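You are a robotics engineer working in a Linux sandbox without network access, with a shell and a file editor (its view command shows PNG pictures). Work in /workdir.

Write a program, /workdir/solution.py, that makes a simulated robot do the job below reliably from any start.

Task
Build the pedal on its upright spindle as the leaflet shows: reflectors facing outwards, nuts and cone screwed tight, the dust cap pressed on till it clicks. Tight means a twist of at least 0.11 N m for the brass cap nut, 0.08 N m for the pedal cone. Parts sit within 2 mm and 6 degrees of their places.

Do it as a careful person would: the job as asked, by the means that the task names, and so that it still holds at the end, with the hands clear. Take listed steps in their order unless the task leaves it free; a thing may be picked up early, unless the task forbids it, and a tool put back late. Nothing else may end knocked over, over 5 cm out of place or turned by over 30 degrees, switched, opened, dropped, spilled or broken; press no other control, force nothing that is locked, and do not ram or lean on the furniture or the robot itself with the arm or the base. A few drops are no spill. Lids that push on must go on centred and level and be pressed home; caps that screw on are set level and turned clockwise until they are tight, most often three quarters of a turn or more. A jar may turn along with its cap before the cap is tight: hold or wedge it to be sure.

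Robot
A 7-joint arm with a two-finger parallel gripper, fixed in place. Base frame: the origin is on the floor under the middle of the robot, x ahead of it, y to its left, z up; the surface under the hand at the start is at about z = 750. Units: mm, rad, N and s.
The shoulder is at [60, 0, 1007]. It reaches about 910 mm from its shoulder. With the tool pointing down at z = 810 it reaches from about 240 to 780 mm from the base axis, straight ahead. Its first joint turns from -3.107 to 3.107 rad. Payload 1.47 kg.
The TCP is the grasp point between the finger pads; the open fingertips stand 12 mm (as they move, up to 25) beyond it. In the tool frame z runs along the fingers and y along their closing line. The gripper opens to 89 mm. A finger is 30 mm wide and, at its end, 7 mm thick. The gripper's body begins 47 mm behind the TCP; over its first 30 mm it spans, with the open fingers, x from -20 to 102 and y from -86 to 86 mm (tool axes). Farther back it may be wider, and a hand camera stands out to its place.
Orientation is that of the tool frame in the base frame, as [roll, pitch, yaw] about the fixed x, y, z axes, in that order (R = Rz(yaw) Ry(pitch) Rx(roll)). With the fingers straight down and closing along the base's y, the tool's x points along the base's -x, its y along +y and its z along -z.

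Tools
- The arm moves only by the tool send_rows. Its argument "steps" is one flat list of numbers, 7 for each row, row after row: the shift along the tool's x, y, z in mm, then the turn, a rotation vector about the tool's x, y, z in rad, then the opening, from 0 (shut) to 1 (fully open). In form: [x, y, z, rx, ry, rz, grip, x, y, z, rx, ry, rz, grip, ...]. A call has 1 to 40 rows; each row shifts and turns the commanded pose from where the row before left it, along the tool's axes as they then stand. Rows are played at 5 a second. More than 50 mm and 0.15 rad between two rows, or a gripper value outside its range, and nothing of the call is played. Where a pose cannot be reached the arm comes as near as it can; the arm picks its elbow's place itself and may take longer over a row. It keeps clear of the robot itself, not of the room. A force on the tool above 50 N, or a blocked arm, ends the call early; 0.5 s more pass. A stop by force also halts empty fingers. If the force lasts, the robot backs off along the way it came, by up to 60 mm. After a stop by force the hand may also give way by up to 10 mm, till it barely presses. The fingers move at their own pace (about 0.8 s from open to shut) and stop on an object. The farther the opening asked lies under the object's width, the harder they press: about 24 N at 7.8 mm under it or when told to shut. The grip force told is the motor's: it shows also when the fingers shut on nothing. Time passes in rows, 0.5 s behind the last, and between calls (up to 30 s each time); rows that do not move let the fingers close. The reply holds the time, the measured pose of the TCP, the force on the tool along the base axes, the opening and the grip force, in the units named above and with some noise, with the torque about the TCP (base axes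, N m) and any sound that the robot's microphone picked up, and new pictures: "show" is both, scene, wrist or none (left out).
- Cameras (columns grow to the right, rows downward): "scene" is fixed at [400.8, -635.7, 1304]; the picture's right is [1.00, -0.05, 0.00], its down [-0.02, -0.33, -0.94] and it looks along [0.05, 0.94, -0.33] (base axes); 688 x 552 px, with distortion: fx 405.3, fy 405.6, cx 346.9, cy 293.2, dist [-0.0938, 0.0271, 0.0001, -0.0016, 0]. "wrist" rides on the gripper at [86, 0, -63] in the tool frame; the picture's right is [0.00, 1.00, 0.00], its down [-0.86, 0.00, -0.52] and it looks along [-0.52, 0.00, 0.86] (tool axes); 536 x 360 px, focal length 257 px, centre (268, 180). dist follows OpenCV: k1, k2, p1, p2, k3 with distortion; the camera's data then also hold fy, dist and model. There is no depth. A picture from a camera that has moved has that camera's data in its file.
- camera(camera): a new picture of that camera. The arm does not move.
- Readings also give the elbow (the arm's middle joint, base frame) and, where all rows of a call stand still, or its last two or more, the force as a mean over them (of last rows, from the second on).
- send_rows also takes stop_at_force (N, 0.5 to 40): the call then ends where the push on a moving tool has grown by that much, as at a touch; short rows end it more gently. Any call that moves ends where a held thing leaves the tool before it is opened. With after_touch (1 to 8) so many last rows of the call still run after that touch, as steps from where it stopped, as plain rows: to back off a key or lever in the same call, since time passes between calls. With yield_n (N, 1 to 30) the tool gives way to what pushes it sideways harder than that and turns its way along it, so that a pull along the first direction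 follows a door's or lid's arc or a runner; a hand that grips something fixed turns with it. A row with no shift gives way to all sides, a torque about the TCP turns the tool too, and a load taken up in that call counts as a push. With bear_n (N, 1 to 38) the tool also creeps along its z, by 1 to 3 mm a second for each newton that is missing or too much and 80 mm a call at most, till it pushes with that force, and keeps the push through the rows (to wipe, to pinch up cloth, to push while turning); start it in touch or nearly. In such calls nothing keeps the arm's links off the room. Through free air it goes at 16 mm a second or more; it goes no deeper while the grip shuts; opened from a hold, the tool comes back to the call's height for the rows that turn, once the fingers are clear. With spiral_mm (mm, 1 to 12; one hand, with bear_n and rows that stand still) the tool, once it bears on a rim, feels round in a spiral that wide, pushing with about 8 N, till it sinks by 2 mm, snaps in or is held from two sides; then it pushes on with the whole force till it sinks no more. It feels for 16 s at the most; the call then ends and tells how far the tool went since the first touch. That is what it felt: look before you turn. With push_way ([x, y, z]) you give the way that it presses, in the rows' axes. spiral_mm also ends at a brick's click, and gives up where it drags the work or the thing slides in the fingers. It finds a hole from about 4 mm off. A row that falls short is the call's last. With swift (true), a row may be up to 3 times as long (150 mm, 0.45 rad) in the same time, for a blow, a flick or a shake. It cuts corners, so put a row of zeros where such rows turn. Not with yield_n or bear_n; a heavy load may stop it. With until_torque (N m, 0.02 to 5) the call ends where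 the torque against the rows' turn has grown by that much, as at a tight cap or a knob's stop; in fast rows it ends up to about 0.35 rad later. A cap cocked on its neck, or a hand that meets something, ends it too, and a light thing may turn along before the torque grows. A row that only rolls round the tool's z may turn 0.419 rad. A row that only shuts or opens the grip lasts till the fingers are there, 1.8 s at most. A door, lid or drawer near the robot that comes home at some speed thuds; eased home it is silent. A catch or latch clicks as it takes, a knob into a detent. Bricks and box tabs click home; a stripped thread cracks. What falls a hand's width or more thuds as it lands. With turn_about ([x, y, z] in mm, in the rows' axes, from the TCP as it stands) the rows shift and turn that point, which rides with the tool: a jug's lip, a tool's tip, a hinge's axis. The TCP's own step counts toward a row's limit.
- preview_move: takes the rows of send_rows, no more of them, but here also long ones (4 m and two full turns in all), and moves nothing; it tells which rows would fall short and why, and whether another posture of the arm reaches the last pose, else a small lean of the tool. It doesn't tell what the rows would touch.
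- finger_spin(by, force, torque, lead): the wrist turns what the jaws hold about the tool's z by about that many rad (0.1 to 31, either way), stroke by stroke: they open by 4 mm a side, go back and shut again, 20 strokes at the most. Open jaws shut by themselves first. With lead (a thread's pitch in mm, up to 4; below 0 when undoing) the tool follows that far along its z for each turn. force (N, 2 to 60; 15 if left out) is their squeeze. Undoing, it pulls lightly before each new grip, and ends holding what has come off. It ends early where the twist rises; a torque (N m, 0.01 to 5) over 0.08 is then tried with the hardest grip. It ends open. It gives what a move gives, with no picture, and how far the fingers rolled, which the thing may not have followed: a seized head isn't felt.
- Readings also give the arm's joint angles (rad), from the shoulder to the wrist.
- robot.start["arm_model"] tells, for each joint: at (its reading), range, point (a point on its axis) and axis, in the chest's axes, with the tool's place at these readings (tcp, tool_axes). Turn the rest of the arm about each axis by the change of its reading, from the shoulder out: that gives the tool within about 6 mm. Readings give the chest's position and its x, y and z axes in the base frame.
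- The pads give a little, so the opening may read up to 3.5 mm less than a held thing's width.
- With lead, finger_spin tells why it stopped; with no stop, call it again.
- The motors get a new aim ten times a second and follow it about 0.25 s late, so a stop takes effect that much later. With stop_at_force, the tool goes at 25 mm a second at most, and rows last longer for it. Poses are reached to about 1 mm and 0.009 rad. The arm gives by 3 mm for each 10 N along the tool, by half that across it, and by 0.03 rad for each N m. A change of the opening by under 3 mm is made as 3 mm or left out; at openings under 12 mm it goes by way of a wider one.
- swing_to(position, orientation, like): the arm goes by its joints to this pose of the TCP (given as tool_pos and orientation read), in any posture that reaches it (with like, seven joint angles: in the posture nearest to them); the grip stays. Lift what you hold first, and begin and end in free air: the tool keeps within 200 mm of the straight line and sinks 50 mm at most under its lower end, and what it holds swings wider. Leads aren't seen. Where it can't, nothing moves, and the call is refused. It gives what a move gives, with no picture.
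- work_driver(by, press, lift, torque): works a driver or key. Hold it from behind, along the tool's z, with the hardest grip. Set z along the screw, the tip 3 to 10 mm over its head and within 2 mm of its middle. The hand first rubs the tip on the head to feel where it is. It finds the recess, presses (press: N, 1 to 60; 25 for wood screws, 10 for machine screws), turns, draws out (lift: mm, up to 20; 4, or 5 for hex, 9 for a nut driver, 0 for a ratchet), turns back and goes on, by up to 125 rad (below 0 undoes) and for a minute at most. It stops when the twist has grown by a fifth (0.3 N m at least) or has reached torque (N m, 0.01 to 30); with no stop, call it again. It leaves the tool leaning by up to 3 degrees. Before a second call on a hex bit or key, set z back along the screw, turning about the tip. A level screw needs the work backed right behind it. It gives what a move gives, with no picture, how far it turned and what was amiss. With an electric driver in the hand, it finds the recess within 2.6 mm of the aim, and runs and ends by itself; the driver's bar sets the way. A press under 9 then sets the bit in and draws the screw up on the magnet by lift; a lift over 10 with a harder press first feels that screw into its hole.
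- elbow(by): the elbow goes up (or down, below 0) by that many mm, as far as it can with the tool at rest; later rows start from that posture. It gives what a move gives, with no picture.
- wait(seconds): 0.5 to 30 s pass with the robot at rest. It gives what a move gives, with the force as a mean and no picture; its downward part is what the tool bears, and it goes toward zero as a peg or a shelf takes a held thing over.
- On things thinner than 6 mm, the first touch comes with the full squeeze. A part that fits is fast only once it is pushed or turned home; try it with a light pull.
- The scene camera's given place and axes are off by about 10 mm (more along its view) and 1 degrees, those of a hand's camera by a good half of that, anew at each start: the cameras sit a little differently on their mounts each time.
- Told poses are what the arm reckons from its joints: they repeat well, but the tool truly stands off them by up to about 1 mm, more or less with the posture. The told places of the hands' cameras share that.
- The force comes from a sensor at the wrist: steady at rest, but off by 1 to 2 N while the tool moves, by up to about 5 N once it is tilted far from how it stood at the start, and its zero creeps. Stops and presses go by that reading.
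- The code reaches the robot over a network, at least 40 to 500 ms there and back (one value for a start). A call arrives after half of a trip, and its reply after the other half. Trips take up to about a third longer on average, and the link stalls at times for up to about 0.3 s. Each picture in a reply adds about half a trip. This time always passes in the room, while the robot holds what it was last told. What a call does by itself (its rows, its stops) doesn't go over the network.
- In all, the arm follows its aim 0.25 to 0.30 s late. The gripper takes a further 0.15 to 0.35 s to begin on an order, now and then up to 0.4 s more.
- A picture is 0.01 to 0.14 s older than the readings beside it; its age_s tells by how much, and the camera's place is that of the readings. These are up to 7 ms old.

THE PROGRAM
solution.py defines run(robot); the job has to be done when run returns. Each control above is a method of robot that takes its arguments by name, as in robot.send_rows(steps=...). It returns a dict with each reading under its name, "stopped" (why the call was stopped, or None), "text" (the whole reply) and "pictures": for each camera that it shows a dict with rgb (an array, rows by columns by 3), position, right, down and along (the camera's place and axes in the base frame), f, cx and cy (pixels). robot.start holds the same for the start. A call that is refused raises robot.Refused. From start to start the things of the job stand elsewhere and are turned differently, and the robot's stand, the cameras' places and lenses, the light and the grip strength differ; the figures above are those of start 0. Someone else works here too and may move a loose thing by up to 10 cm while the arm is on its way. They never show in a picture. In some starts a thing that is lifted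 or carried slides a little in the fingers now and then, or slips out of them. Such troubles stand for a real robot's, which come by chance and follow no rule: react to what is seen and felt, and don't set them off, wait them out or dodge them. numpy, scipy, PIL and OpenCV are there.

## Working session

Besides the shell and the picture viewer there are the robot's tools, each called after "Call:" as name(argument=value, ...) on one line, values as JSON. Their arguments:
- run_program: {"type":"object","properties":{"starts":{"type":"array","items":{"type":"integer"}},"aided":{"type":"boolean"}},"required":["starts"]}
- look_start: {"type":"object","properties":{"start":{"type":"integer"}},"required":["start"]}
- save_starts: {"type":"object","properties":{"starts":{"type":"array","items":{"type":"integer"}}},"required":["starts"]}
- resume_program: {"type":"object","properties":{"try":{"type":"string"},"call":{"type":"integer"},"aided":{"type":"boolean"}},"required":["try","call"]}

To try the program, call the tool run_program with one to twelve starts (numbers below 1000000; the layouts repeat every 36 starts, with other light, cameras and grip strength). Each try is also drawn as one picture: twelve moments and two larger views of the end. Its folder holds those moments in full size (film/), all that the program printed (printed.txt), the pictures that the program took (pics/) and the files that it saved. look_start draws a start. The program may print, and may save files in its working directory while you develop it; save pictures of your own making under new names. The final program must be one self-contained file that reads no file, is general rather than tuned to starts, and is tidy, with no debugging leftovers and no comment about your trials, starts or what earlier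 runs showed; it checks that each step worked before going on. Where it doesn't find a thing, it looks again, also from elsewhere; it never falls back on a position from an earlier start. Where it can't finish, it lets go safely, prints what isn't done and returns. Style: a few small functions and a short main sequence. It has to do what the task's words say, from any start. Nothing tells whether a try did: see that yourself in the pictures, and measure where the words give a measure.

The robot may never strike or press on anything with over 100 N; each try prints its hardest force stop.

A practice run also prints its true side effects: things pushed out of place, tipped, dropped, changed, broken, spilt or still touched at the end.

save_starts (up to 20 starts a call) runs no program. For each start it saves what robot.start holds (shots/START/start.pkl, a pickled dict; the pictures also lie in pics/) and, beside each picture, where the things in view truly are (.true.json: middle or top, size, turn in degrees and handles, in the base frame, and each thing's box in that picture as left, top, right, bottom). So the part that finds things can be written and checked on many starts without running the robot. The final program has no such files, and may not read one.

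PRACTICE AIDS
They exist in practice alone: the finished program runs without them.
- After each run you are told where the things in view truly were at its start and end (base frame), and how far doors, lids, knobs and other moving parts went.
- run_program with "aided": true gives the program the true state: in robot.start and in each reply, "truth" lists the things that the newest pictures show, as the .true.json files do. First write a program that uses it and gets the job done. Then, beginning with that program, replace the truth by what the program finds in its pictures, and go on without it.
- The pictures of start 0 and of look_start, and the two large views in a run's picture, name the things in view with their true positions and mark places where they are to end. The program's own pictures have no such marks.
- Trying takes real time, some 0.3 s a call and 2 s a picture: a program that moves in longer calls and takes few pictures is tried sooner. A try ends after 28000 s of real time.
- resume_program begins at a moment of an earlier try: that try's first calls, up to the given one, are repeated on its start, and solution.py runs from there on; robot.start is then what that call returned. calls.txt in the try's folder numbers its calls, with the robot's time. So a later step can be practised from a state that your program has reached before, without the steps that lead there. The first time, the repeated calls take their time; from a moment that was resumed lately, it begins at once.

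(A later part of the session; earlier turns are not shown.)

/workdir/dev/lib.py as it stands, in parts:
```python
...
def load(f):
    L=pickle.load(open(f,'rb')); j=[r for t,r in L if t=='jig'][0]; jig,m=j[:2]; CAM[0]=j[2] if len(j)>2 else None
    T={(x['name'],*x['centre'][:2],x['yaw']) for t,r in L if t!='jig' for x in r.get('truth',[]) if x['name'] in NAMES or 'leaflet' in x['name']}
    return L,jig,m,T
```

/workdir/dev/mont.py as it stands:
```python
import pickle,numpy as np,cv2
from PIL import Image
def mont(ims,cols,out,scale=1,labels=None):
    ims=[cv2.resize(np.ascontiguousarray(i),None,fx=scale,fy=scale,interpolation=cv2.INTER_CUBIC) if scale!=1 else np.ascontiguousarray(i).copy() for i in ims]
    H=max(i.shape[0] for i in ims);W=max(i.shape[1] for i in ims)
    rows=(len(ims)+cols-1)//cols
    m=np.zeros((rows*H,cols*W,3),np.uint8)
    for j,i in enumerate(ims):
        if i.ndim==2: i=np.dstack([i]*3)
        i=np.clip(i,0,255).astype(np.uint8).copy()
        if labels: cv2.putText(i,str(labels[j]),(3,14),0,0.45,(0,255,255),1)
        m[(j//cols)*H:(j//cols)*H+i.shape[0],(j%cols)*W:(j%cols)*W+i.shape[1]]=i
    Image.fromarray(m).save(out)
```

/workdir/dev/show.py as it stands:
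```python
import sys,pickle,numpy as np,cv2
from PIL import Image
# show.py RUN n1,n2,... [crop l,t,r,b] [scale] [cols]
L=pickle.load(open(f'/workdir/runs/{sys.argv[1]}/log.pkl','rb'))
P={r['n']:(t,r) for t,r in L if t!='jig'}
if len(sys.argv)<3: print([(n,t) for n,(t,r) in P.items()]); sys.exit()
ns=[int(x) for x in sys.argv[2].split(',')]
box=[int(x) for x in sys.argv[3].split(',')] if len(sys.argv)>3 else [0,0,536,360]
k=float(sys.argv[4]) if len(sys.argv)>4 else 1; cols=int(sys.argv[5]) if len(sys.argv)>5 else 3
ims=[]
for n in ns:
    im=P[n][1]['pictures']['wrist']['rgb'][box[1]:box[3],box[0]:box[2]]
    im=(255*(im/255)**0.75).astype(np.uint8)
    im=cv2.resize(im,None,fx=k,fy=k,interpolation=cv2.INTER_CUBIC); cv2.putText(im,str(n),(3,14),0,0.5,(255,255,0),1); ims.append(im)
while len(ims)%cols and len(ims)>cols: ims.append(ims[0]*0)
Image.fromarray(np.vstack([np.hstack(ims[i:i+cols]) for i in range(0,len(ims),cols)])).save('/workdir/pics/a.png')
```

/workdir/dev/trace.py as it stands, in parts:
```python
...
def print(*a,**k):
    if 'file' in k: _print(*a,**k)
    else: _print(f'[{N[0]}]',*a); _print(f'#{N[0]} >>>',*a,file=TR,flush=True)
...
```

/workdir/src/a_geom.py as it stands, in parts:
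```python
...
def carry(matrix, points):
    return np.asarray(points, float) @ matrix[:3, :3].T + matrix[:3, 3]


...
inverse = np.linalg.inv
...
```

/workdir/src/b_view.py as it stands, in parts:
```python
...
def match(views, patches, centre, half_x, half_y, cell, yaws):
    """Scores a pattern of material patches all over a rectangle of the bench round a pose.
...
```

```bash
cd /workdir; for s in 8 2 13; do echo "=== $s"; grep '^#' runs/036_start$s/trace.txt | grep -v 'state saved' | grep -v ' stroke ' | cut -c1-110 | awk '{printf "%s; ", $0} /=====/{print ""}' | sed 's/  */ /g'; echo; done
```

```text
=== 8
#106 jig [332.26 360.98 749.09] 0.781 [-3.51 -2.7 -6.87 0. -0. -0.01] [('dust cap', [80.0, -375.0]), ('c; #106 ===== lower ball cage; 
#110 before ball cage [-0.4 0.04 0. 0. ] 0.987 lean 0.0; #112 held [-0.06 0.03 0. 0. ] 0.986 [-1.53 -0.03 27.11] 18.7; #116 carried [ 0.29 -0.16 0. 0. ] 0.75; #118 poke 0 [ 0.3 0.12 -2.4 ]; #124 seated lower ball cage [-1.93 0.15 -3.19 0. ] 0.578; #124 ===== frame; 
#128 before end plate [-0.56 -0.14 0. 0. ] 0.725 lean 0.0; #130 held [ 0.19 -0.06 0. -0. ] 0.707 [-0.45 0.06 26.11] 25.4; #136 set down [ 0.25 -0.16 0.3 ]; #150 before frame [-0.1 0.46 0. 0. ] 0.846 lean -0.0; #152 held [0.16 0.08 0. 0. ] 0.817 [-0.9 -0.16 79.21] 66.7; #156 carried [-0.12 0.07 0. -0. ] 0.812; #158 poke 0 [0.59 0.43 0.3 ]; #164 seated frame [-0.1 -0.61 1.21 -0. ] 0.649; #164 ===== barrel; 
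#170 before barrel [-0.08 -0.59 0. 0. ] 0.831 lean 0.0; #172 held [-0.13 0. 0. 0. ] 0.81 [ 0.19 -0. 59.81] 18.3; #177 carried [ 0.1 -0.13 0. 0. ] 0.672; #179 poke 0 [0.47 0.02 0.5 ]; #185 seated barrel [ 0.04 -0.41 0.51 0. ] 0.708; #185 ===== first rubber block; 
#190 before rubber block [ 0.1 -0.25 0. -0.01] 0.75 lean 0.0; #192 held [-0.46 0.02 0. -0. ] 0.837 [-0.31 -0.02 68.91] 23.0; #197 carried [-0.09 -0.02 0. -0. ] 0.907; #199 poke 0 [0.35 0.35 0.1 ]; #205 seated first rubber block [ 0.41 -1.16 0.08 -0. ] 0.625; #205 ===== second rubber block; 
#209 before rubber block [ 0.22 -0.17 0. -0.01] 0.817 lean 0.0; #211 held [ 0.22 -0.17 0. -0. ] 0.952 [-0.77 -0.17 69.01] 23.0; #215 carried [0. 0.03 0. 0. ] 1.0; #217 poke 0 [0.81 0.53 0. ]; #223 seated second rubber block [-0.22 0.09 -0.04 0.01] 0.65; #223 ===== end plate; 
#228 before end plate [-0.45 -0.02 0. 0. ] 0.77 lean 0.0; #230 held [-0.11 -0.06 0. -0. ] 0.737 [-0.43 0.06 26.21] 25.4; #234 carried [-0.39 0.21 0. 0. ] 0.518; #236 poke 0 [0.58 0.09 0. ]; #242 seated end plate [-0.53 -0.32 -0.53 0. ] 0.565; #242 ===== first cap nut; 
#246 before cap nut [-0.35 -0.27 0. 0. ] 0.792 lean 0.0; #248 held [-0.02 -0.05 0. 0. ] 0.818 [ 8.11 0.05 27.41] 14.8; #252 carried [-0.27 -0.05 0. 0. ] 0.727; #254 poke 0 [-0.46 0.41 -0.6 ]; #280 tighten 7 0.0; #304 tighten 18 0.186; #312 seated first cap nut [-0.28 0.39 0.87 0. ] 0.833; #312 ===== second cap nut; 
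#316 before cap nut [-0.49 -0.27 0. 0. ] 0.694 lean 0.0; #318 held [-0.11 -0.04 0. 0. ] 0.759 [ 7.56 0.04 27.33] 14.0; #323 carried [-0.31 -0.06 0. 0. ] 0.712; #325 poke 0 [ 0.66 0.65 -0.3 ]; #343 tighten 3 0.028; #362 tighten 8 0.023; #385 tighten 15 0.022; #415 tighten 18 0.159; #423 seated second cap nut [-0.16 0.12 1.01 0. ] 0.882; #423 ===== upper ball cage; 
#427 before ball cage [-0.2 -0.69 0. 0. ] 0.987 lean 0.0; #429 held [-0. 0.01 0. 0. ] 0.986 [-1.08 -0.01 27.21] 19.1; #433 carried [ 0.24 -0.16 0. 0. ] 0.704; #435 poke 0 [ 0.12 -0.03 1.6 ]; #441 seated upper ball cage [0.11 0.09 0.17 0. ] 0.682; #441 ===== cone; 
#445 before cone [-0.09 -0.52 0. 0. ] 0.662 lean 0.0; #447 held [-0. 0.14 0. 0. ] 0.614 [-0.64 -0.14 28.61] 18.3; #451 carried [-0.44 -0.1 0. 0. ] 0.862; #453 poke 0 [ 0.01 -0.08 -0.2 ]; #474 tighten 8 0.12; #481 seated cone [ 0.2 -0.12 -0.19 0. ] 0.715; #481 ===== dust cap; 
#485 before dust cap [-0.29 -0.24 0. 0. ] 0.905 lean 0.0; #487 held [ 0.05 -0.01 0. 0. ] 0.931 [-0.54 0.01 39.01] 30.4; #492 carried [-0.02 -0.09 0. 0. ] 0.912; #494 poke 0 [ 0.13 -0.34 -0. ]; #499 press [0.44 0.32 0.55] [ 0.1 0. -0.1] 0; #500 press [0.54 0.62 0.45] [-0.6 -0.4 3.3] 0; #501 press [0.34 0.72 0.35] [ 0. -0.5 4. ] 0; #502 press [0.34 0.72 0.25] [-0.4 -0.5 6.3] 0; #503 press [0.64 0.92 0.55] [-1.4 -1.7 9.6] 0; #504 press [0.94 0.92 0.55] [-1.8 -1.8 11.5] 0; #505 press [1.34 1.32 0.15] [-2. -2.6 13.5] 0; #506 press [ 1.54 1.72 -0.05] [-1.4 -2.4 15.3] 0; #507 press [ 0.84 0.92 -0.65] [-4.5 -5.2 19.1] 1; #514 seated dust cap [ 0.06 -0.13 0.39 0. ] 0.824; #514 >>> The pedal is built.; 
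=== 2
#103 jig [544.2 219.62 750.2 ] 0.783 [-2.2 2.62 6.28 0. 0. 0.01] [('end plate', [56.0, -157.0]), ('; #103 ===== lower ball cage; 
#108 before ball cage [-0.38 -0.01 0. 0. ] 0.961 lean 0.0; #110 held [-0.06 0.08 0. 0. ] 0.903 [-0.57 -0.08 27.4 ] 18.8; #114 carried [0.56 0.26 0. 0. ] 0.729; #116 poke 0 [-0.08 0.29 -2. ]; #122 seated lower ball cage [-0.59 0.17 0.97 0. ] 0.506; #122 ===== frame; 
#126 before dust cap [-0.3 0.37 0. 0. ] 0.838 lean 0.0; #128 held [-0.01 0.08 0. 0. ] 0.815 [ 0.52 -0.08 38.4 ] 30.4; #134 set down [-0.15 0.34 -0.1 ]; #147 before rubber block [ 0.17 0.18 0. -0.01] 0.867 lean 0.0; #149 held [-0.38 -0.03 0. 0.01] 0.892 [-1.21 0.38 64.89] 22.0; #156 set down [-0.63 0.39 -0.2 ]; #172 before frame [0.21 0.61 0. 0. ] 0.841 lean 0.0; #174 held [ 0.46 0.04 0. -0. ] 0.849 [-0.61 -0.46 78.99] 66.8; #179 carried [-0.18 0.08 0. 0. ] 0.778; #181 poke 0 [ 0.36 -0.33 0.01]; #187 seated frame [-0.42 -0.49 0.47 0.01] 0.519; #187 ===== barrel; 
#191 before barrel [-0.11 -0.04 0. 0. ] 0.705 lean 0.0; #193 held [-0.25 0.33 0. 0. ] 0.75 [-1.11 -0.33 60.19] 18.8; #197 carried [-0.05 0.08 0. 0. ] 0.54; #199 poke 0 [0.4 0.38 0.31]; #205 seated barrel [-0.42 -0.41 0.27 0. ] 0.542; #205 ===== first rubber block; 
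#209 before rubber block [-0.34 -0.22 0. -0. ] 0.75 lean 0.0; #211 held [ 0.14 -0.36 0. 0.02] 0.634 [ 0.98 -0.36 68.6 ] 23.2; #215 carried [0.07 0.05 0. 0.02] 0.61; #217 poke 0 [-0.07 0.38 0. ]; #223 seated first rubber block [ 0.3 0.35 -0.16 -0. ] 0.483; #223 ===== second rubber block; 
#228 before rubber block [-0.18 0.2 0. -0. ] 0.783 lean 0.0; #230 held [0. 0.24 0. 0.04] 0.61 [ 0.43 -0.24 68.8 ] 23.2; #235 carried [-0.18 -0.01 0. 0.02] 0.69; #237 poke 0 [-0.12 0.18 0. ]; #244 seated second rubber block [ 1.62 -0.94 -3.78 -0.03] 0.508; #244 ===== end plate; 
#249 before end plate [ 0.59 -0.25 0. 0. ] 0.764 lean 0.0; #251 held [-0.2 -0.16 0. -0. ] 0.786 [-0.42 -0.16 25.4 ] 25.2; #255 carried [-1.13 0.05 0. -0.01] 0.458; #257 poke 0 [ 0.15 0.71 -1.6 ]; #264 seated end plate [-1.87 -0.32 -2.52 -0.02] 0.357; #264 ===== first cap nut; 
#269 before cap nut [0.19 0.24 0. 0. ] 0.583 lean 0.0; #271 held [-0.28 0.18 0. 0. ] 0.672 [ 8.9 -0.18 27.5 ] 14.0; #275 carried [-1.82 -0.13 0. 0. ] 0.609; #275 >>> Taking the part anew: the part slid in the fingers.; #281 set down [-0.29 0.07 -1.7 ]; #295 before cap nut [-0.1 0.34 0. 0. ] 0.667 lean 0.0; #297 held [0.47 0.14 0. 0. ] 0.717 [ 9.57 -0.14 27.38] 14.0; #301 carried [-0.23 0.02 0. 0. ] 0.75; #303 poke 0 [ 0.39 0.97 -0.4 ]; #331 tighten 8 0.009; #380 tighten 17 0.151; #392 tighten 18 0.163; #398 seated first cap nut [0.49 0.64 0.92 0. ] 0.736; #398 ===== second cap nut; 
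#403 before cap nut [-0.23 0.04 0. 0. ] 0.792 lean 0.0; #405 held [0.04 0.16 0. 0. ] 0.738 [ 9.17 -0.16 27.7 ] 14.0; #409 carried [-1.63 -0.21 0. 0. ] 0.594; #409 >>> Taking the part anew: the part slid in the fingers.; #413 set down [ 0.31 -0.18 -1.7 ]; #427 before cap nut [0. 0.1 0. 0. ] 0.722 lean 0.0; #429 held [-0.06 0.24 0. 0. ] 0.672 [ 8.68 -0.24 27.23] 14.0; #433 carried [-0.51 -0.21 0. 0. ] 0.571; #435 poke 0 [ 0.4 -0.05 -0.4 ]; #477 tighten 15 0.029; #492 tighten 16 0.186; #498 seated second cap nut [-0.41 0.07 0.79 0. ] 0.722; #498 ===== upper ball cage; 
#502 before ball cage [0.07 0.31 0. 0. ] 0.779 lean -0.2; #504 held [0.04 0.11 0. 0. ] 0.686 [13.9 -0.11 26.97] 19.2; #510 set down [-0.54 0.14 0.2 ]; #523 before ball cage [-0.2 -0.02 0. 0. ] 0.974 lean 0.0; #525 held [0. 0.17 0. 0. ] 0.8 [-0.39 -0.17 26.9 ] 19.2; #529 carried [0.65 0.03 0. 0. ] 0.6; #531 poke 0 [0.37 0.41 0.8 ]; #537 seated upper ball cage [-0.26 -0.23 0.08 0. ] 0.597; #537 ===== cone; 
#541 before cone [-0.2 0.25 0. 0. ] 0.631 lean 0.0; #543 held [ 0.03 -0.23 0. 0. ] 0.557 [-0.48 0.23 28.2 ] 18.8; #547 carried [-0.01 0.31 0. 0. ] 0.467; #549 poke 0 [-0.22 -0.41 0.3 ]; #570 tighten 8 0.153; #576 seated cone [ 0.18 2. -3.43 0. ] 0.469; #576 ===== dust cap; 
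#580 before dust cap [-0.21 0.01 0. 0. ] 0.851 lean 0.0; #582 held [0.04 0.13 0. 0. ] 0.907 [-0.36 -0.13 39.2 ] 30.4; #586 carried [-0.07 -0.13 0. 0. ] 0.855; #588 poke 0 [ 0.79 -0.11 0. ]; #593 press [-0.1 0.18 -0.46] [-2.4 0.1 0.9] 0; #594 press [-0. 0.18 -0.46] [-2.5 0. 2.5] 0; #595 press [ 0.3 0.38 -0.56] [-3.2 -0.1 5.6] 0; #596 press [ 0.4 0.58 -0.56] [-3.7 -0.3 7.3] 0; #597 press [ 0.3 0.68 -0.56] [-3.7 -0.7 10. ] 0; #598 press [ 0.4 0.48 -0.66] [-4.3 -0.3 11.9] 0; #599 press [ 0.8 0.88 -0.66] [-5.3 -1.1 14.8] 0; #600 press [ 1.1 0.88 -0.76] [-6. -0.8 16.6] 0; #601 press [ 0.4 0.78 -1.56] [-9.4 -2.3 19.2] 1; #606 seated dust cap [-0.17 -0.3 0.39 0. ] 0.784; #606 >>> The pedal is built.; 
=== 13
#107 jig [403.52 289.91 749. ] 0.788 [ 1.01 2.89 -8.51 -0. -0.01 -0. ] [('dust cap', [-73.0, 28.0]), ('ca; #107 ===== lower ball cage; 
#112 before ball cage [-0.1 -0.45 0. 0. ] 0.987 lean 0.0; #114 held [ 0.01 -0.29 0. 0. ] 0.971 [-0.65 0.29 27.3 ] 18.7; #118 carried [ 0.4 -0.03 0. 0. ] 0.671; #120 poke 0 [-0.27 -0.03 -1.7 ]; #126 seated lower ball cage [-0.11 -0.12 0.53 0. ] 0.643; #126 ===== frame; 
#130 before dust cap [-0.24 -0.55 0. 0. ] 0.824 lean 0.0; #132 held [-0.03 -0.3 0. 0. ] 0.895 [-0.88 0.3 38.4 ] 30.3; #138 set down [ 0.34 0.08 -0.3 ]; #153 before cap nut [-0.52 -1.14 0. 0. ] 0.778 lean 0.0; #155 held [ 0.09 -0.3 0. 0. ] 0.794 [-0.57 0.3 26.8 ] 15.0; #162 set down [-0.13 0.14 -0.1 ]; #177 before frame [-0.08 0.42 0. 0. ] 0.804 lean 0.0; #179 held [-0.19 0.05 0. -0.01] 0.827 [-0.39 0.19 79.6 ] 66.6; #183 carried [-0.07 -0. 0. -0. ] 0.806; #185 poke 0 [ 0.4 0.28 -0. ]; #191 seated frame [ 0.06 -0.49 1. 0. ] 0.658; #191 ===== barrel; 
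#196 before barrel [ 0.11 -0.82 0. 0. ] 0.808 lean 0.0; #198 held [-0.03 -0.23 0. 0. ] 0.781 [-1.32 0.23 59.9 ] 18.7; #203 carried [ 0.11 -0.06 0. 0. ] 0.734; #205 poke 0 [-0.16 0.24 0.1 ]; #211 seated barrel [ 0.01 -0.08 -0.1 0. ] 0.675; #211 ===== first rubber block; 
#215 before rubber block [-0.18 -0.09 0. -0.01] 0.85 lean 0.0; #217 held [-0.12 -0.28 0. 0.01] 1.0 [-0.52 0.28 68.9 ] 23.1; #221 carried [ 0.07 -0. 0. 0.01] 0.953; #223 poke 0 [0.46 0.69 0.1 ]; #229 seated first rubber block [0.18 0.32 0. 0. ] 0.625; #229 ===== second rubber block; 
#234 before rubber block [-0.19 0.12 0. 0.03] 0.817 lean 0.0; #236 held [-0.21 -0.27 0. -0.01] 0.909 [-0.38 0.27 68.6 ] 23.1; #240 carried [-0.03 0.04 0. 0. ] 0.932; #242 poke 0 [ 0.21 0.01 -0.2 ]; #248 seated second rubber block [ 2.37 1.81 -3.64 -0.02] 0.508; #248 ===== end plate; 
#252 before end plate [1.04 0.24 0. 0. ] 0.78 lean 0.0; #254 held [-0.03 0.4 0. -0. ] 0.766 [-1.08 0.4 26.5 ] 25.2; #258 carried [ 0.12 -0.11 0. 0.01] 0.542; #260 poke 0 [-0.4 0.4 13.6]; #261 poke 1 [-0.4 0.4 13.6]; #262 poke 2 [ 0.1 -0.2 13.8]; #263 poke 3 [ 0.7 0.4 14. ]; #264 poke 4 [-0.6 0.3 0. ]; #270 seated end plate [-1.5 -0.31 -2.69 0.01] 0.539; #270 ===== first cap nut; 
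#275 before cap nut [-0.14 -0.76 0. 0. ] 0.875 lean 0.0; #277 held [-0.16 -0.25 0. 0. ] 0.791 [ 8.67 0.25 27.99] 15.0; #282 carried [-0.27 -0.02 0. 0. ] 0.716; #284 poke 0 [ 0.5 0.49 -0.7 ]; #312 tighten 8 0.019; #337 tighten 17 0.173; #344 seated first cap nut [0.09 0.86 0.66 0. ] 0.875; #344 ===== second cap nut; 
#350 before cap nut [-0.62 0.26 0. 0. ] 0.722 lean 0.0; #352 held [-0.05 -0.31 0. 0. ] 0.8 [ 8.11 0.31 27.74] 13.9; #357 carried [-0.27 -0.08 0. 0. ] 0.787; #359 poke 0 [-0.13 0.05 -0.3 ]; #383 tighten 6 0.018; #404 tighten 12 0.018; #418 tighten 17 0.169; #426 seated second cap nut [0.26 0.23 0.65 0. ] 0.75; #426 ===== upper ball cage; 
#431 before ball cage [-0.29 -0.26 0. 0. ] 0.974 lean 0.0; #433 held [-0. -0.32 0. 0. ] 0.957 [-0.54 0.32 26.6 ] 19.0; #437 carried [0.41 0.01 0. 0. ] 0.657; #439 poke 0 [0.02 0.12 3.8 ]; #440 poke 1 [0.02 0.12 3.9 ]; #441 poke 2 [ 0.42 -0.58 4.6 ]; #442 poke 3 [0.82 0.92 5.1 ]; #443 poke 4 [-0.38 0.42 2. ]; #444 poke 0 [0. 0. 2.]; #445 poke 1 [0. 0. 2.]; #446 poke 2 [0. 0. 2.]; #447 poke 3 [0. 0. 2.2]; #448 poke 4 [0. 0. 2.]; #449 poke 5 [ 0.1 -0.1 2. ]; #450 poke 6 [0. 0. 2.]; #451 poke 7 [ 0.2 -0.4 2. ]; #452 poke 8 [ 0.3 -0.2 2. ]; #453 poke 9 [-0.3 0. 3.8]; #454 poke 10 [ 0.7 -0.7 4.3]; #455 poke 11 [0.8 1.3 5.5]; #456 poke 12 [-0.3 -0.1 1.9]; #457 poke 13 [ 0.4 -0.1 1.8]; #458 poke 14 [0. 0.2 1.9]; #459 poke 15 [ 0.1 -0.6 1.8]; #460 poke 16 [0.3 0.1 1.8]; #461 poke 17 [-0.4 0.1 2.1]; #462 poke 18 [ 1. -0.8 4.6]; #463 poke 19 [0.6 1.6 5.1]; #464 poke 20 [-0.4 -0.5 1.9]; #465 poke 21 [ 0.5 -0.3 1.8]; #466 poke 22 [-0.3 0.2 2. ]; #467 poke 23 [ 0.7 -0.8 3.9]; #468 poke 24 [1. 1.5 5.2]; #469 poke 25 [-0.5 -0.3 1.8]; #470 poke 26 [ 0.6 -0.5 2.1]; #471 poke 27 [0.1 1.7 5.1]; #472 poke 28 [-0.1 -0.8 1.9]; #473 poke 29 [0.4 0.2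 2. ]; #474 poke 30 [-0.8 0.2 1.9]; #475 >>> Taking the part anew: the part did not go on.; #480 set down [ 0.27 0.46 -0.4 ]; #494 before ball cage [-0.01 -0.28 0. 0. ] 1.0 lean 0.0; #496 held [ 0.02 -0.3 0. 0. ] 1.0 [-0.23 0.3 27.5 ] 19.0; #501 carried [0.45 0.04 0. 0. ] 0.718; #503 poke 0 [ 0.29 -0.19 3.9 ]; #504 poke 1 [-0.11 0.01 1.2 ]; #510 seated upper ball cage [ 0.24 -0.33 -0.13 0. ] 0.636; #510 ===== cone; 
#515 before cone [-0.66 -0.01 0. 0. ] 0.662 lean 0.0; #517 held [-0.36 -1.12 0. 0. ] 0.559 [-1.9 1.12 28.48] 18.7; #521 carried [0.41 0.78 0. 0. ] 0.787; #523 poke 0 [ 0.08 -0.09 5.21]; #524 poke 1 [-0.12 0.11 5.31]; #525 poke 2 [ 0.48 -0.59 -0.39]; #547 tighten 8 0.114; #554 seated cone [ 0.27 0.4 -0.56 0. ] 0.669; #554 ===== dust cap; 
#559 before dust cap [ 0.1 -0.13 0. 0. ] 0.851 lean 0.0; #561 held [-0.11 -0.38 0. 0. ] 0.862 [-0.38 0.38 38.8 ] 30.3; #565 carried [-0.07 -0. 0. 0. ] 0.845; #567 poke 0 [-0.11 0.18 0.1 ]; #572 press [0.48 0.59 0.74] [ 0.4 -0.6 1.2] 0; #573 press [0.48 0.69 0.64] [ 0.1 -0.5 2.4] 0; #574 press [0.38 0.79 0.54] [ 0.2 -1. 5.9] 0; #575 press [0.68 1.09 0.44] [-1.1 -1.7 8.1] 0; #576 press [0.78 0.89 0.34] [-1.6 -1.3 10.5] 0; #577 press [0.98 1.29 0.24] [-2.4 -1.9 12.4] 0; #578 press [ 0.68 0.79 -0.76] [-3.9 -4. 15.6] 1; #583 seated dust cap [ 0.47 -0.15 0.18 0. ] 0.865; #583 >>> The pedal is built.; 
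```

View /workdir/runs/036_start8/film.png

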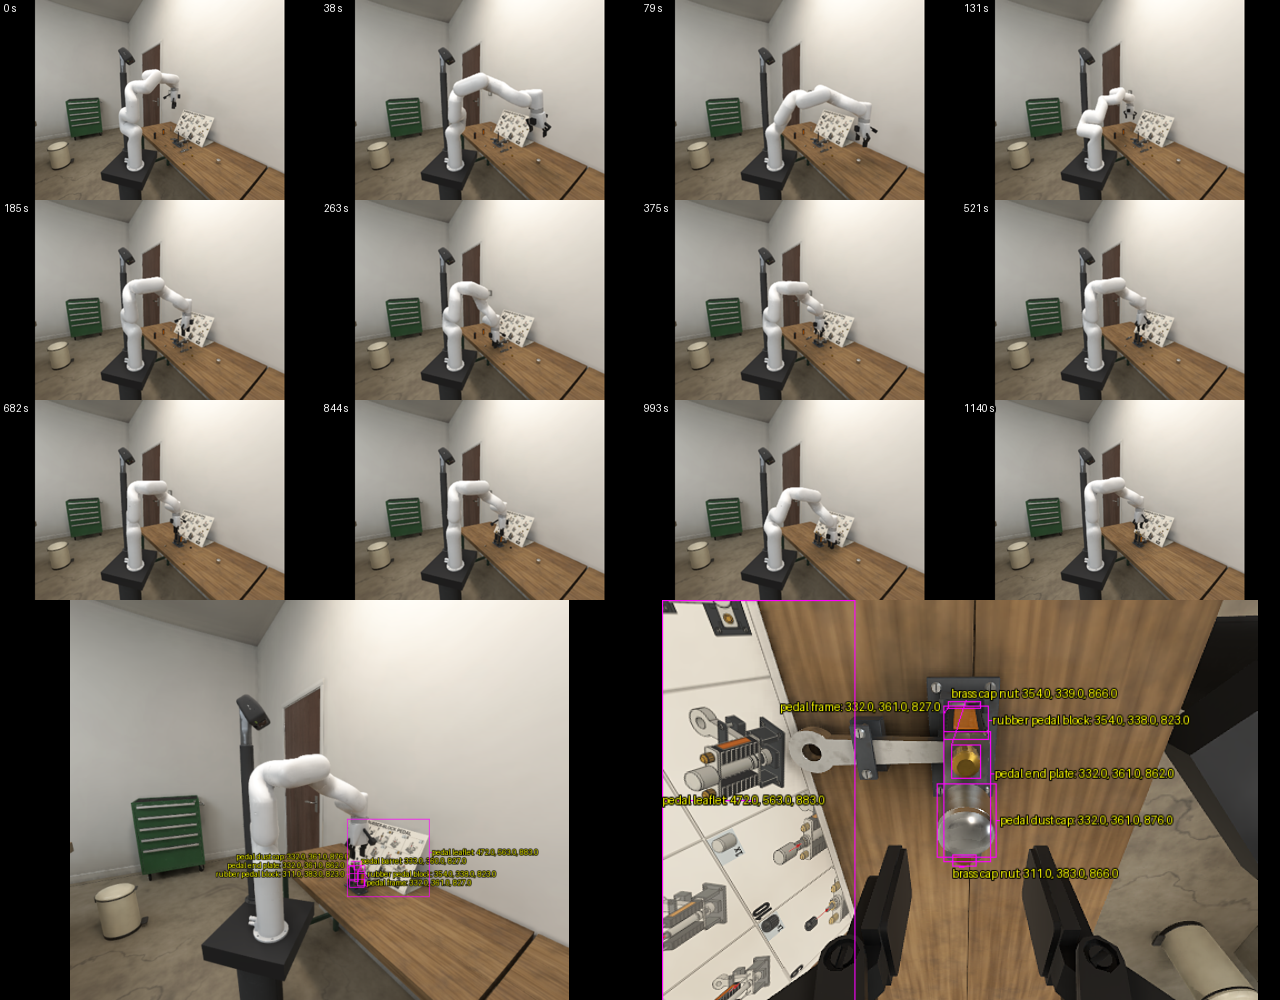

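```bash
cd /workdir && for s in 1 2 3 4 5 7 8 9 10 11 12 13; do echo "== $s"; python3 - $s <<'E'
import sys,re
L=open(f'/workdir/runs/036_start{sys.argv[1]}/trace.txt').read().split('\n')
cur='';out=[]
for i,l in enumerate(L):
    m=re.match(r'#\d+ before ([a-z ]+) \[(.*?)\] ([\d.]+)',l)
    if m: cur=m[1].split()[-1]
    m=re.match(r'#(\d+) carried \[(.*?)\] ([\d.]+)',l)
    if m:
        o=[float(x) for x in m[2].split()]; out.append(f"{cur}({o[0]:.1f},{o[1]:.1f},s{float(m[3]):.1f})")
    m=re.match(r'#(\d+) set down \[(.*?)\]',l)
    if m: out.append(f"{cur}-down{float(m[2].split()[2]):.1f}")
    m=re.match(r'#(\d+) poke (\d+) \[(.*?)\]',l)
    if m and not L[i+2].startswith('#'): out.append(f"p{m[2]}:{float(m[3].split()[2]):.1f}")
    if 'left the tool' in l: out.append('\n   DROP '+cur+' '+l[:170]+'\n')
print(' '.join(out))
E
done
```

```text
== 1
cage(0.6,0.1,s0.7) p0:-2.1 cage-down-0.0 frame(0.0,-0.1,s0.8) p0:0.0 barrel(0.3,0.1,s0.4) p0:0.2 block(0.0,-0.1,s0.5) p0:0.0 block(2.7,-0.1,s0.4) block-down2.5 
   DROP block 246 travel<bring<put_on 9  t506.5 r453 [ 10.3  91.6 218.4] y-0.90 F [ 0.4  0.8 -0.4] Tz 0.01 w 13.3 0.1 heard: thud | stopped in row 5: the held thing left the tool; the 
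 block(-0.1,0.1,s0.6) p0:-0.2 plate(-0.1,0.3,s0.4) p1:-0.1 nut(0.0,0.1,s0.7) p0:-0.3 nut-down0.2 nut(-1.5,0.0,s0.7) nut-down-1.6 nut(-1.8,0.4,s0.7) nut-down-1.6 nut(1.8,-0.3,s0.6) nut-down2.4 nut(-0.1,0.1,s0.7) p0:-0.3 cage(0.6,0.0,s0.7) p0:0.6 cone(-0.1,-0.0,s0.5) p0:-0.3 cap(0.0,-0.1,s0.7) p0:-0.1
== 2
cage(0.6,0.3,s0.7) p0:-2.0 cap-down-0.1 block-down-0.2 frame(-0.2,0.1,s0.8) p0:0.0 barrel(-0.1,0.1,s0.5) p0:0.3 block(0.1,0.1,s0.6) p0:0.0 block(-0.2,-0.0,s0.7) p0:0.0 plate(-1.1,0.1,s0.5) p0:-1.6 nut(-1.8,-0.1,s0.6) nut-down-1.7 nut(-0.2,0.0,s0.8) p0:-0.4 nut(-1.6,-0.2,s0.6) nut-down-1.7 nut(-0.5,-0.2,s0.6) p0:-0.4 cage-down0.2 cage(0.7,0.0,s0.6) p0:0.8 cone(-0.0,0.3,s0.5) p0:0.3 cap(-0.1,-0.1,s0.9) p0:0.0
== 3

== 4
cage(0.5,-0.1,s0.7) p0:-2.4 frame(0.0,0.1,s0.8) p0:-0.1 barrel(0.0,-0.0,s0.7) p0:0.4 block(-0.1,0.1,s0.9) p1:-0.0 block(0.1,0.0,s0.9) p1:1.3 plate(-0.0,-0.0,s0.6) p0:-0.3 nut(-0.3,-0.1,s0.7) p0:-0.4 nut(-0.2,0.0,s0.7) p0:-0.4 cage(0.6,-0.1,s0.7) p0:-0.1
== 5
cage(0.6,0.0,s0.6) p0:-1.9 frame(-0.0,-0.1,s0.7) p0:0.3 barrel(-0.1,0.1,s0.5) p0:0.1 block(0.0,-0.0,s0.7) p0:-0.1 block(-0.1,0.1,s0.6) p0:-0.1 plate-down0.0 plate(0.0,0.1,s0.4) p0:-0.1 nut(-0.2,-0.0,s0.7) p0:-0.6 nut(-0.2,-0.2,s0.7) p0:-0.0
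== 7
cage(0.4,-0.1,s0.7) p0:-2.5 cage-down-0.1 block-down-0.1 
   DROP frame 178 travel<bring<put_on 6  t403.9 r335 [-21.8 171.9 229. ] y-0.76 F [-0.9 -0.2 -0.5] Tz -0.01 w 56.6 0.0 heard: thud | stopped in row 1: the held thing left the tool; the

== 8
cage(0.3,-0.2,s0.8) p0:-2.4 plate-down0.3 frame(-0.1,0.1,s0.8) p0:0.3 barrel(0.1,-0.1,s0.7) p0:0.5 block(-0.1,-0.0,s0.9) p0:0.1 block(0.0,0.0,s1.0) p0:0.0 plate(-0.4,0.2,s0.5) p0:0.0 nut(-0.3,-0.1,s0.7) p0:-0.6 nut(-0.3,-0.1,s0.7) p0:-0.3 cage(0.2,-0.2,s0.7) p0:1.6 cone(-0.4,-0.1,s0.9) p0:-0.2 cap(-0.0,-0.1,s0.9) p0:-0.0
== 9
cage(0.3,0.1,s0.6) p0:-2.4 frame(0.3,1.2,s0.6) frame-down1.4 frame(-0.1,0.1,s0.7) p0:0.1 barrel(0.1,0.0,s0.7) p0:0.3 block(-0.2,-0.0,s0.9) p0:-0.0 block(0.1,-0.2,s0.8) p0:-0.2 plate(0.4,-0.1,s0.5) p0:-0.2 nut(-0.2,-0.1,s0.6) p0:-0.4 nut(-0.2,-0.1,s0.7) p0:-0.5 cage(0.2,-0.1,s0.6) p0:1.8 cone(-0.4,-0.0,s0.8) p0:-0.4 cap(-0.0,-0.1,s0.8) p0:0.1
== 10
cage(0.8,-0.1,s0.7) p0:-1.7 cone-down0.1 frame(0.1,-0.0,s0.7) p0:0.3 barrel(0.2,0.1,s0.6) p0:0.5 block(0.3,0.0,s0.6) p0:0.1 block(2.7,-0.1,s0.4) block-down2.2 block(2.8,0.0,s0.4) block-down2.5 block(-0.3,0.1,s0.6) p0:0.1 plate(-0.3,0.5,s0.6) p0:0.1 nut(-0.3,0.1,s0.8) p0:-0.3 nut(-0.3,0.0,s0.7) p0:-0.2 cage(0.7,-0.2,s0.7) p0:1.5 cone(0.0,0.5,s0.5) p0:0.0 cap(0.1,-0.1,s0.6) p0:0.2
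== 11
cage(0.7,-0.3,s0.7) p1:-1.7 frame(-0.1,0.1,s0.7) p0:-0.0 barrel(0.1,-0.3,s0.6) p0:-0.0 block(-0.1,-0.1,s0.7) p0:-0.1 block(-0.0,0.1,s0.6) p0:-0.0 plate(-0.0,-0.2,s0.4) p1:-0.3 nut(-0.1,-0.0,s0.7) p0:-0.6 nut(-0.2,-0.1,s0.7) p0:-0.4
== 12
cage(0.6,0.0,s0.7) p0:-2.4 cone-down-0.1 frame(-0.1,0.1,s0.8) 
   DROP frame 189 lower<insert<put_on 7 {'stop_at_force': 5} t394.8 r358 [ -2.2   0.8 117.4] y-0.00 F [0.2 0.4 0. ] Tz -0.03 w 55.2 0.1 stopped in row 4: the held thing left the tool; 

== 13
cage(0.4,-0.0,s0.7) p0:-1.7 cap-down-0.3 nut-down-0.1 frame(-0.1,-0.0,s0.8) p0:-0.0 barrel(0.1,-0.1,s0.7) p0:0.1 block(0.1,-0.0,s1.0) p0:0.1 block(-0.0,0.0,s0.9) p0:-0.2 plate(0.1,-0.1,s0.5) p4:0.0 nut(-0.3,-0.0,s0.7) p0:-0.7 nut(-0.3,-0.1,s0.8) p0:-0.3 cage(0.4,0.0,s0.7) cage-down-0.4 cage(0.5,0.0,s0.7) p1:1.2 cone(0.4,0.8,s0.8) p2:-0.4 cap(-0.1,-0.0,s0.8) p0:0.1
```

```bash
cd /workdir && sed -n '/^23[6-9] /,/^27[0-9] /p' runs/036_start1/trace.txt | cut -c1-200 | head -16; echo; sed -n '/^17[2-3] /,/^180 /p' runs/036_start7/trace.txt | cut -c1-250; echo; sed -n '/^18[1-2] /,/^191 /p' runs/036_start12/trace.txt | cut -c1-300;  sed -n '/^305 /,/^312 /p' runs/035_start6/trace.txt | cut -c1-300; python3 dev/show.py 036_start7 | cut -c1-100; python3 - <<'E'
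exec(open('/workdir/dev/lib.py').read())
for run,kind,after in (('036_start1','block',246),('036_start7','frame',178),('036_start12','frame',189),('035_start6','plate',232),('035_start6','barrel',310)):
    L,jig,m,T=load(f'/workdir/runs/{run}/log.pkl')
    for t,r in L:
        if t!='jig' and after<r['n']<after+22:
            for x in r.get('truth',[]):
                if kind in x['name']: print(run,r['n'],carry(inverse(jig),x['centre']).round(),{k:v for k,v in x.items() if k not in('name','centre')})
E
```

```text
236 straighten<travel<look 0  t488.1 r437 [ 20.2 211.5 175.2] y1.83 F [ 0.1  0.6 -0.4] Tz 0.01 w 37.2 0.1 
237 look<look<close_views 2 {'show': 'wrist'} t489.1 r438 [ 20.2 210.  175.3] y1.83 F [-0.4  0.5 -0.2] Tz -0.01 w 37.2 0.0 
238 travel<take<fetch 15  t493.9 r442 [ 20.  208.6 218.3] y-0.27 F [-0.2  0.4 -0.5] Tz 0.02 w 37.2 0.0 
239 take<fetch<put_on 2  t494.9 r443 [ 20.3 208.8 158.6] y-0.27 F [ 0.3  0.4 -0.2] Tz 0.02 w 37.2 0.1 
240 take<fetch<put_on 3 {'stop_at_force': 5} t499.0 r445 [ 20.2 208.7  71.4] y-0.27 F [ 0.2  0.8 -0.6] Tz 0.0 w 37.2 0.0 
241 look<take<fetch 2 {'show': 'wrist'} t500.0 r446 [ 20.5 208.9  68.7] y-0.27 F [ 0.   0.7 -0.7] Tz 0.02 w 37.2 0.1 
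#241 before rubber block [-0.51 -0.05  0.   -0.  ] 0.667 lean 0.0
242 grip<take<fetch 3  t501.8 r447 [ 20.5 208.9  68.8] y-0.27 F [ 0.2  0.6 -0.5] Tz 0.01 w 23.2 24.9 
243 look<take<fetch 2 {'show': 'wrist'} t502.8 r449 [ 20.5 208.9  68.8] y-0.27 F [ 0.1  0.6 -0.6] Tz 0.01 w 23.2 25.1 
#243 held [ 0.06  0.03  0.   -0.  ] 0.773 [-1.1  -0.03 68.76] 23.2
244 take<fetch<put_on 3  t504.1 r450 [ 20.  208.9 158.3] y-0.27 F [ 0.2  0.6 -1.5] Tz 0.0 w 23.2 25.1 
245 take<fetch<put_on 2  t505.1 r451 [ 19.7 208.6 218.6] y-0.27 F [ 0.4  0.5 -1.1] Tz 0.0 w 23.2 24.9 
246 travel<bring<put_on 9  t506.5 r453 [ 10.3  91.6 218.4] y-0.90 F [ 0.4  0.8 -0.4] Tz 0.01 w 13.3 0.1 heard: thud | stopped in row 5: the held thing left the tool; the commanded pose is 
#246 >>> Looking again: the part slipped out of the fingers.
247 grip<let_go<persist 3  t507.7 r454 [  9.9  91.7 218.2] y-0.90 F [ 0.4  0.6 -0.3] Tz 0.01 w 13.3 0.0 
248 let_go<persist<run 1  t508.5 r454 [ 10.   91.6 218.2] y-0.90 F [ 0.4  0.3 -0.4] Tz 0.01 w 13.3 0.1 

172 take<fetch<put_on 3 {'stop_at_force': 5} t395.9 r327 [-22.1 179.9  82.4] y-0.79 F [-1.  -0.3 -0.4] Tz -0.01 w 80.9 0.0 
173 look<take<fetch 2 {'show': 'wrist'} t397.0 r328 [-22.3 179.6  79.4] y-0.79 F [-0.9 -0.1 -0.5] Tz -0.01 w 80.9 0.1 
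#173 before frame [-0.28  0.2   0.    0.  ] 0.779 lean -0.0
174 grip<take<fetch 3  t399.1 r330 [-22.1 179.8  79.6] y-0.79 F [-0.8 -0.1  0. ] Tz -0.01 w 66.9 26.0 
175 look<take<fetch 2 {'show': 'wrist'} t400.4 r332 [-22.2 179.7  79.6] y-0.79 F [-0.5  0.1  0.2] Tz -0.01 w 66.9 25.9 
#175 held [-0.07  0.    0.    0.  ] 0.79 [-0.14  0.07 79.58] 66.9
176 take<fetch<put_on 3  t401.9 r333 [-22.9 179.1 168.9] y-0.79 F [-0.8 -0.2 -1.3] Tz -0.02 w 66.9 26.0 
177 take<fetch<put_on 2  t403.1 r335 [-22.9 180.2 229.2] y-0.79 F [-0.9 -0.3 -0.8] Tz -0.01 w 66.9 0.0 
178 travel<bring<put_on 6  t403.9 r335 [-21.8 171.9 229. ] y-0.76 F [-0.9 -0.2 -0.5] Tz -0.01 w 56.6 0.0 heard: thud | stopped in row 1: the held thing left the tool; the commanded pose is 
#178 >>> Looking again: the part slipped out of the fingers.
179 grip<let_go<persist 3  t405.5 r336 [-21.7 171.9 228.7] y-0.76 F [-0.9 -0.3 -0.5] Tz -0.01 w 56.6 0.0 
180 let_go<persist<run 1  t406.4 r337 [-21.7 171.9 228.7] y-0.76 F [-1.  -0.3 -0.5] Tz -0.01 w 56.6 0.1 

181 lower<insert<put_on 7 {'stop_at_force': 5} t382.0 r341 [ -1.2   0.6 119.3] y-0.01 F [0.5 0.2 0.3] Tz -0.03 w 65.2 26.5 stopped in row 7: the force on the tool changed by as much as was aske
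#181 poke 22 [-1.34  0.7   4.4 ]
182 lower<insert<put_on 7 {'stop_at_force': 5} t383.6 r343 [  0.9  -1.  119.4] y-0.00 F [1.3 2.5 0.6] Tz -0.04 w 65.2 26.0 stopped in row 5: the force on the tool changed by as much as was aske
#182 poke 23 [ 0.76 -0.9   4.5 ]
183 lower<insert<put_on 7 {'stop_at_force': 5} t385.3 r345 [  0.6   0.3 119.5] y-0.01 F [-0.7 -2.   0.9] Tz -0.05 w 65.2 26.6 stopped in row 6: the force on the tool changed by as much as was aske
#183 poke 24 [0.46 0.4  4.6 ]
184 lower<insert<put_on 7 {'stop_at_force': 5} t387.1 r348 [ -1.3  -0.1 119.3] y-0.00 F [0.8 0.3 0.5] Tz -0.02 w 65.2 25.7 stopped in row 6: the force on the tool changed by as much as was aske
#184 poke 25 [-1.44 -0.    4.4 ]
185 lower<insert<put_on 7 {'stop_at_force': 5} t388.8 r350 [  2.   -1.1 119.3] y-0.00 F [0.4 0.2 0.8] Tz -0.02 w 64.8 24.4 stopped in row 6: the force on the tool changed by as much as was aske
#185 poke 26 [ 1.86 -1.    4.4 ]
186 lower<insert<put_on 7 {'stop_at_force': 5} t390.4 r352 [ -1.5   1.2 119.1] y-0.00 F [ 0.3 -0.5  0.4] Tz -0.02 w 64.8 24.4 stopped in row 5: the force on the tool changed by as much as was aske
#186 poke 27 [-1.64  1.3   4.2 ]
187 lower<insert<put_on 7 {'stop_at_force': 5} t392.1 r355 [ -0.5  -0.9 119.6] y-0.00 F [1.4 2.9 0.9] Tz -0.02 w 64.4 24.0 stopped in row 6: the force on the tool changed by as much as was aske
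#187 poke 28 [-0.64 -0.8   4.7 ]
188 lower<insert<put_on 7 {'stop_at_force': 5} t393.6 r357 [  1.8  -0.2 119.2] y-0.00 F [ 0.1 -0.5  0.5] Tz -0.04 w 64.4 23.5 stopped in row 5: the force on the tool changed by as much as was aske
#188 poke 29 [ 1.66 -0.1   4.3 ]
189 lower<insert<put_on 7 {'stop_at_force': 5} t394.8 r358 [ -2.2   0.8 117.4] y-0.00 F [0.2 0.4 0. ] Tz -0.03 w 55.2 0.1 stopped in row 4: the held thing left the tool; the commanded pose is 
#189 >>> Looking again: the part slipped out of the fingers.
190 grip<let_go<persist 3  t396.0 r359 [ -2.2   0.8 117.7] y-0.00 F [ 0.3 -0.   0.4] Tz -0.03 w 55.2 0.1 
191 let_go<persist<run 2  t397.0 r360 [ -2.8   0.8 177.8] y-0.00 F [ 0.4  0.3 -0.1] Tz -0.04 w 55.2 0.2 
305 take<fetch<put_on 3 {'stop_at_force': 5} t699.7 r379 [-79.3 150.1  63.2] y0.26 F [-0.2  0.7  0.4] Tz 0.0 w 32.7 0.1 
306 look<take<fetch 2 {'show': 'wrist'} t701.0 r380 [-79.2 150.   59.9] y0.26 F [-0.2  0.7  0.3] Tz 0.01 w 32.7 0.0 
#306 before barrel [0.66 0.31 0.   0.  ] 0.434 lean 0.0
307 grip<take<fetch 3  t703.6 r381 [-79.2 150.1  59.9] y0.26 F [-0.2  0.8  0.4] Tz 0.0 w 18.9 22.8 
308 look<take<fetch 2 {'show': 'wrist'} t705.0 r383 [-79.2 150.1  59.9] y0.26 F [-0.2  0.7  0.4] Tz 0.01 w 18.9 22.9 
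#308 held [-0.85  0.34  0.    0.  ] 0.344 [-0.19 -0.34 59.91] 18.9
309 take<fetch<put_on 3  t706.8 r384 [-79.1 149.8 150.5] y0.26 F [0.  0.5 0.2] Tz -0.01 w 17.6 0.8 heard: thud
310 take<fetch<put_on 2  t707.9 r384 [-79.2 149.9 157.9] y0.26 F [-0.1  0.6  0.3] Tz -0.01 w 9.7 0.1 stopped in row 1: the held thing left the tool; the commanded pose is 
#310 >>> Looking again: the part slipped out of the fingers.
311 grip<let_go<persist 3  t709.4 r385 [-79.2 149.9 157.8] y0.26 F [0.  0.7 0.5] Tz 0.0 w 9.7 0.1 
312 let_go<persist<run 1  t710.6 r385 [-79.1 149.8 178.9] y0.26 F [-0.1  0.6  0.3] Tz 0.0 w 9.7 0.0 
[(1, 'find:look<find_jig<__init__'), (4, 'find:look<calibrate<find_jig'), (5, 'find:look<calibrate<f
036_start1 250 [ 16. 142.  33.] {'size': [23.0, 24.0, 66.0], 'yaw': 9.0, 'tilt': 0, 'foot_top_z': [750.0, 816.0]}
036_start1 250 [ 1. 31. 73.] {'size': [23.0, 24.0, 66.0], 'yaw': 135.0, 'tilt': 0, 'foot_top_z': [790.0, 856.0]}
036_start1 252 [ 16. 142.  33.] {'size': [23.0, 24.0, 66.0], 'yaw': 9.0, 'tilt': 0, 'foot_top_z': [750.0, 816.0]}
036_start1 252 [ 1. 31. 73.] {'size': [23.0, 24.0, 66.0], 'yaw': 135.0, 'tilt': 0, 'foot_top_z': [790.0, 856.0]}
036_start1 254 [ 16. 142.  33.] {'size': [23.0, 24.0, 66.0], 'yaw': 9.0, 'tilt': 0, 'foot_top_z': [750.0, 816.0]}
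036_start1 254 [ 1. 31. 73.] {'size': [23.0, 24.0, 66.0], 'yaw': 135.0, 'tilt': 0, 'foot_top_z': [790.0, 856.0]}
036_start1 256 [ 16. 142.  33.] {'size': [23.0, 24.0, 66.0], 'yaw': 9.0, 'tilt': 0, 'foot_top_z': [750.0, 816.0]}
036_start1 256 [ 1. 31. 73.] {'size': [23.0, 24.0, 66.0], 'yaw': 135.0, 'tilt': 0, 'foot_top_z': [790.0, 856.0]}
036_start1 258 [ 16. 142.  33.] {'size': [23.0, 24.0, 66.0], 'yaw': 9.0, 'tilt': 0, 'foot_top_z': [750.0, 816.0]}
036_start1 258 [ 1. 31. 73.] {'size': [23.0, 24.0, 66.0], 'yaw': 135.0, 'tilt': 0, 'foot_top_z': [790.0, 856.0]}
036_start1 260 [ 16. 142.  33.] {'size': [23.0, 24.0, 66.0], 'yaw': 9.0, 'tilt': 0, 'foot_top_z': [750.0, 816.0]}
036_start1 260 [ 1. 31. 73.] {'size': [23.0, 24.0, 66.0], 'yaw': 135.0, 'tilt': 0, 'foot_top_z': [790.0, 856.0]}
036_start1 262 [ 16. 142.  33.] {'size': [23.0, 24.0, 66.0], 'yaw': 9.0, 'tilt': 0, 'foot_top_z': [750.0, 816.0]}
036_start1 262 [ 1. 31. 73.] {'size': [23.0, 24.0, 66.0], 'yaw': 135.0, 'tilt': 0, 'foot_top_z': [790.0, 856.0]}
036_start1 264 [ 16. 142.  33.] {'size': [23.0, 24.0, 66.0], 'yaw': 9.0, 'tilt': 0, 'foot_top_z': [750.0, 816.0]}
036_start1 264 [ 1. 31. 73.] {'size': [23.0, 24.0, 66.0], 'yaw': 135.0, 'tilt': 0, 'foot_top_z': [790.0, 856.0]}
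036_start1 266 [ 16. 142.  33.] {'size': [23.0, 24.0, 66.0], 'yaw': 9.0, 'tilt': 0, 'foot_top_z': [750.0, 816.0]}
036_start1 266 [ 1. 31. 73.] {'size': [23.0, 24.0, 66.0], 'yaw': 135.0, 'tilt': 0, 'foot_top_z': [790.0, 856.0]}
036_start7 182 [-94. 203.   9.] {'size': [88.0, 25.0, 83.0], 'yaw': -86.0, 'tilt': 98, 'foot_top_z': [740.0, 777.0]}
036_start7 184 [-94. 203.   9.] {'size': [88.0, 25.0, 83.0], 'yaw': -86.0, 'tilt': 98, 'foot_top_z': [740.0, 777.0]}
036_start7 186 [-94. 203.   9.] {'size': [88.0, 25.0, 83.0], 'yaw': -86.0, 'tilt': 98, 'foot_top_z': [740.0, 777.0]}
036_start7 188 [-94. 203.   9.] {'size': [88.0, 25.0, 83.0], 'yaw': -86.0, 'tilt': 98, 'foot_top_z': [740.0, 777.0]}
036_start7 191 [-94. 203.   9.] {'size': [88.0, 25.0, 83.0], 'yaw': -86.0, 'tilt': 98, 'foot_top_z': [740.0, 777.0]}
036_start7 193 [-94. 203.   9.] {'size': [88.0, 25.0, 83.0], 'yaw': -86.0, 'tilt': 98, 'foot_top_z': [740.0, 777.0]}
036_start7 195 [-94. 203.   9.] {'size': [88.0, 25.0, 83.0], 'yaw': -86.0, 'tilt': 98, 'foot_top_z': [740.0, 777.0]}
036_start7 198 [-94. 203.   9.] {'size': [88.0, 25.0, 83.0], 'yaw': -86.0, 'tilt': 98, 'foot_top_z': [740.0, 777.0]}
036_start12 193 [-0.  0. 81.] {'size': [88.0, 25.0, 83.0], 'yaw': -124.0, 'tilt': 0, 'foot_top_z': [790.0, 873.0]}
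036_start12 195 [-0.  0. 81.] {'size': [88.0, 25.0, 83.0], 'yaw': -124.0, 'tilt': 0, 'foot_top_z': [790.0, 873.0]}
036_start12 197 [-0.  0. 81.] {'size': [88.0, 25.0, 83.0], 'yaw': -124.0, 'tilt': 0, 'foot_top_z': [790.0, 873.0]}
036_start12 200 [-0.  0. 81.] {'size': [88.0, 25.0, 83.0], 'yaw': -124.0, 'tilt': 0, 'foot_top_z': [790.0, 873.0]}
036_start12 203 [-0.  0. 81.] {'size': [88.0, 25.0, 83.0], 'yaw': -124.0, 'tilt': 0, 'foot_top_z': [790.0, 873.0]}
036_start12 205 [-0.  0. 81.] {'size': [88.0, 25.0, 83.0], 'yaw': -124.0, 'tilt': 0, 'foot_top_z': [790.0, 873.0]}
036_start12 207 [-0.  0. 81.] {'size': [88.0, 25.0, 83.0], 'yaw': -124.0, 'tilt': 0, 'foot_top_z': [790.0, 873.0]}
```

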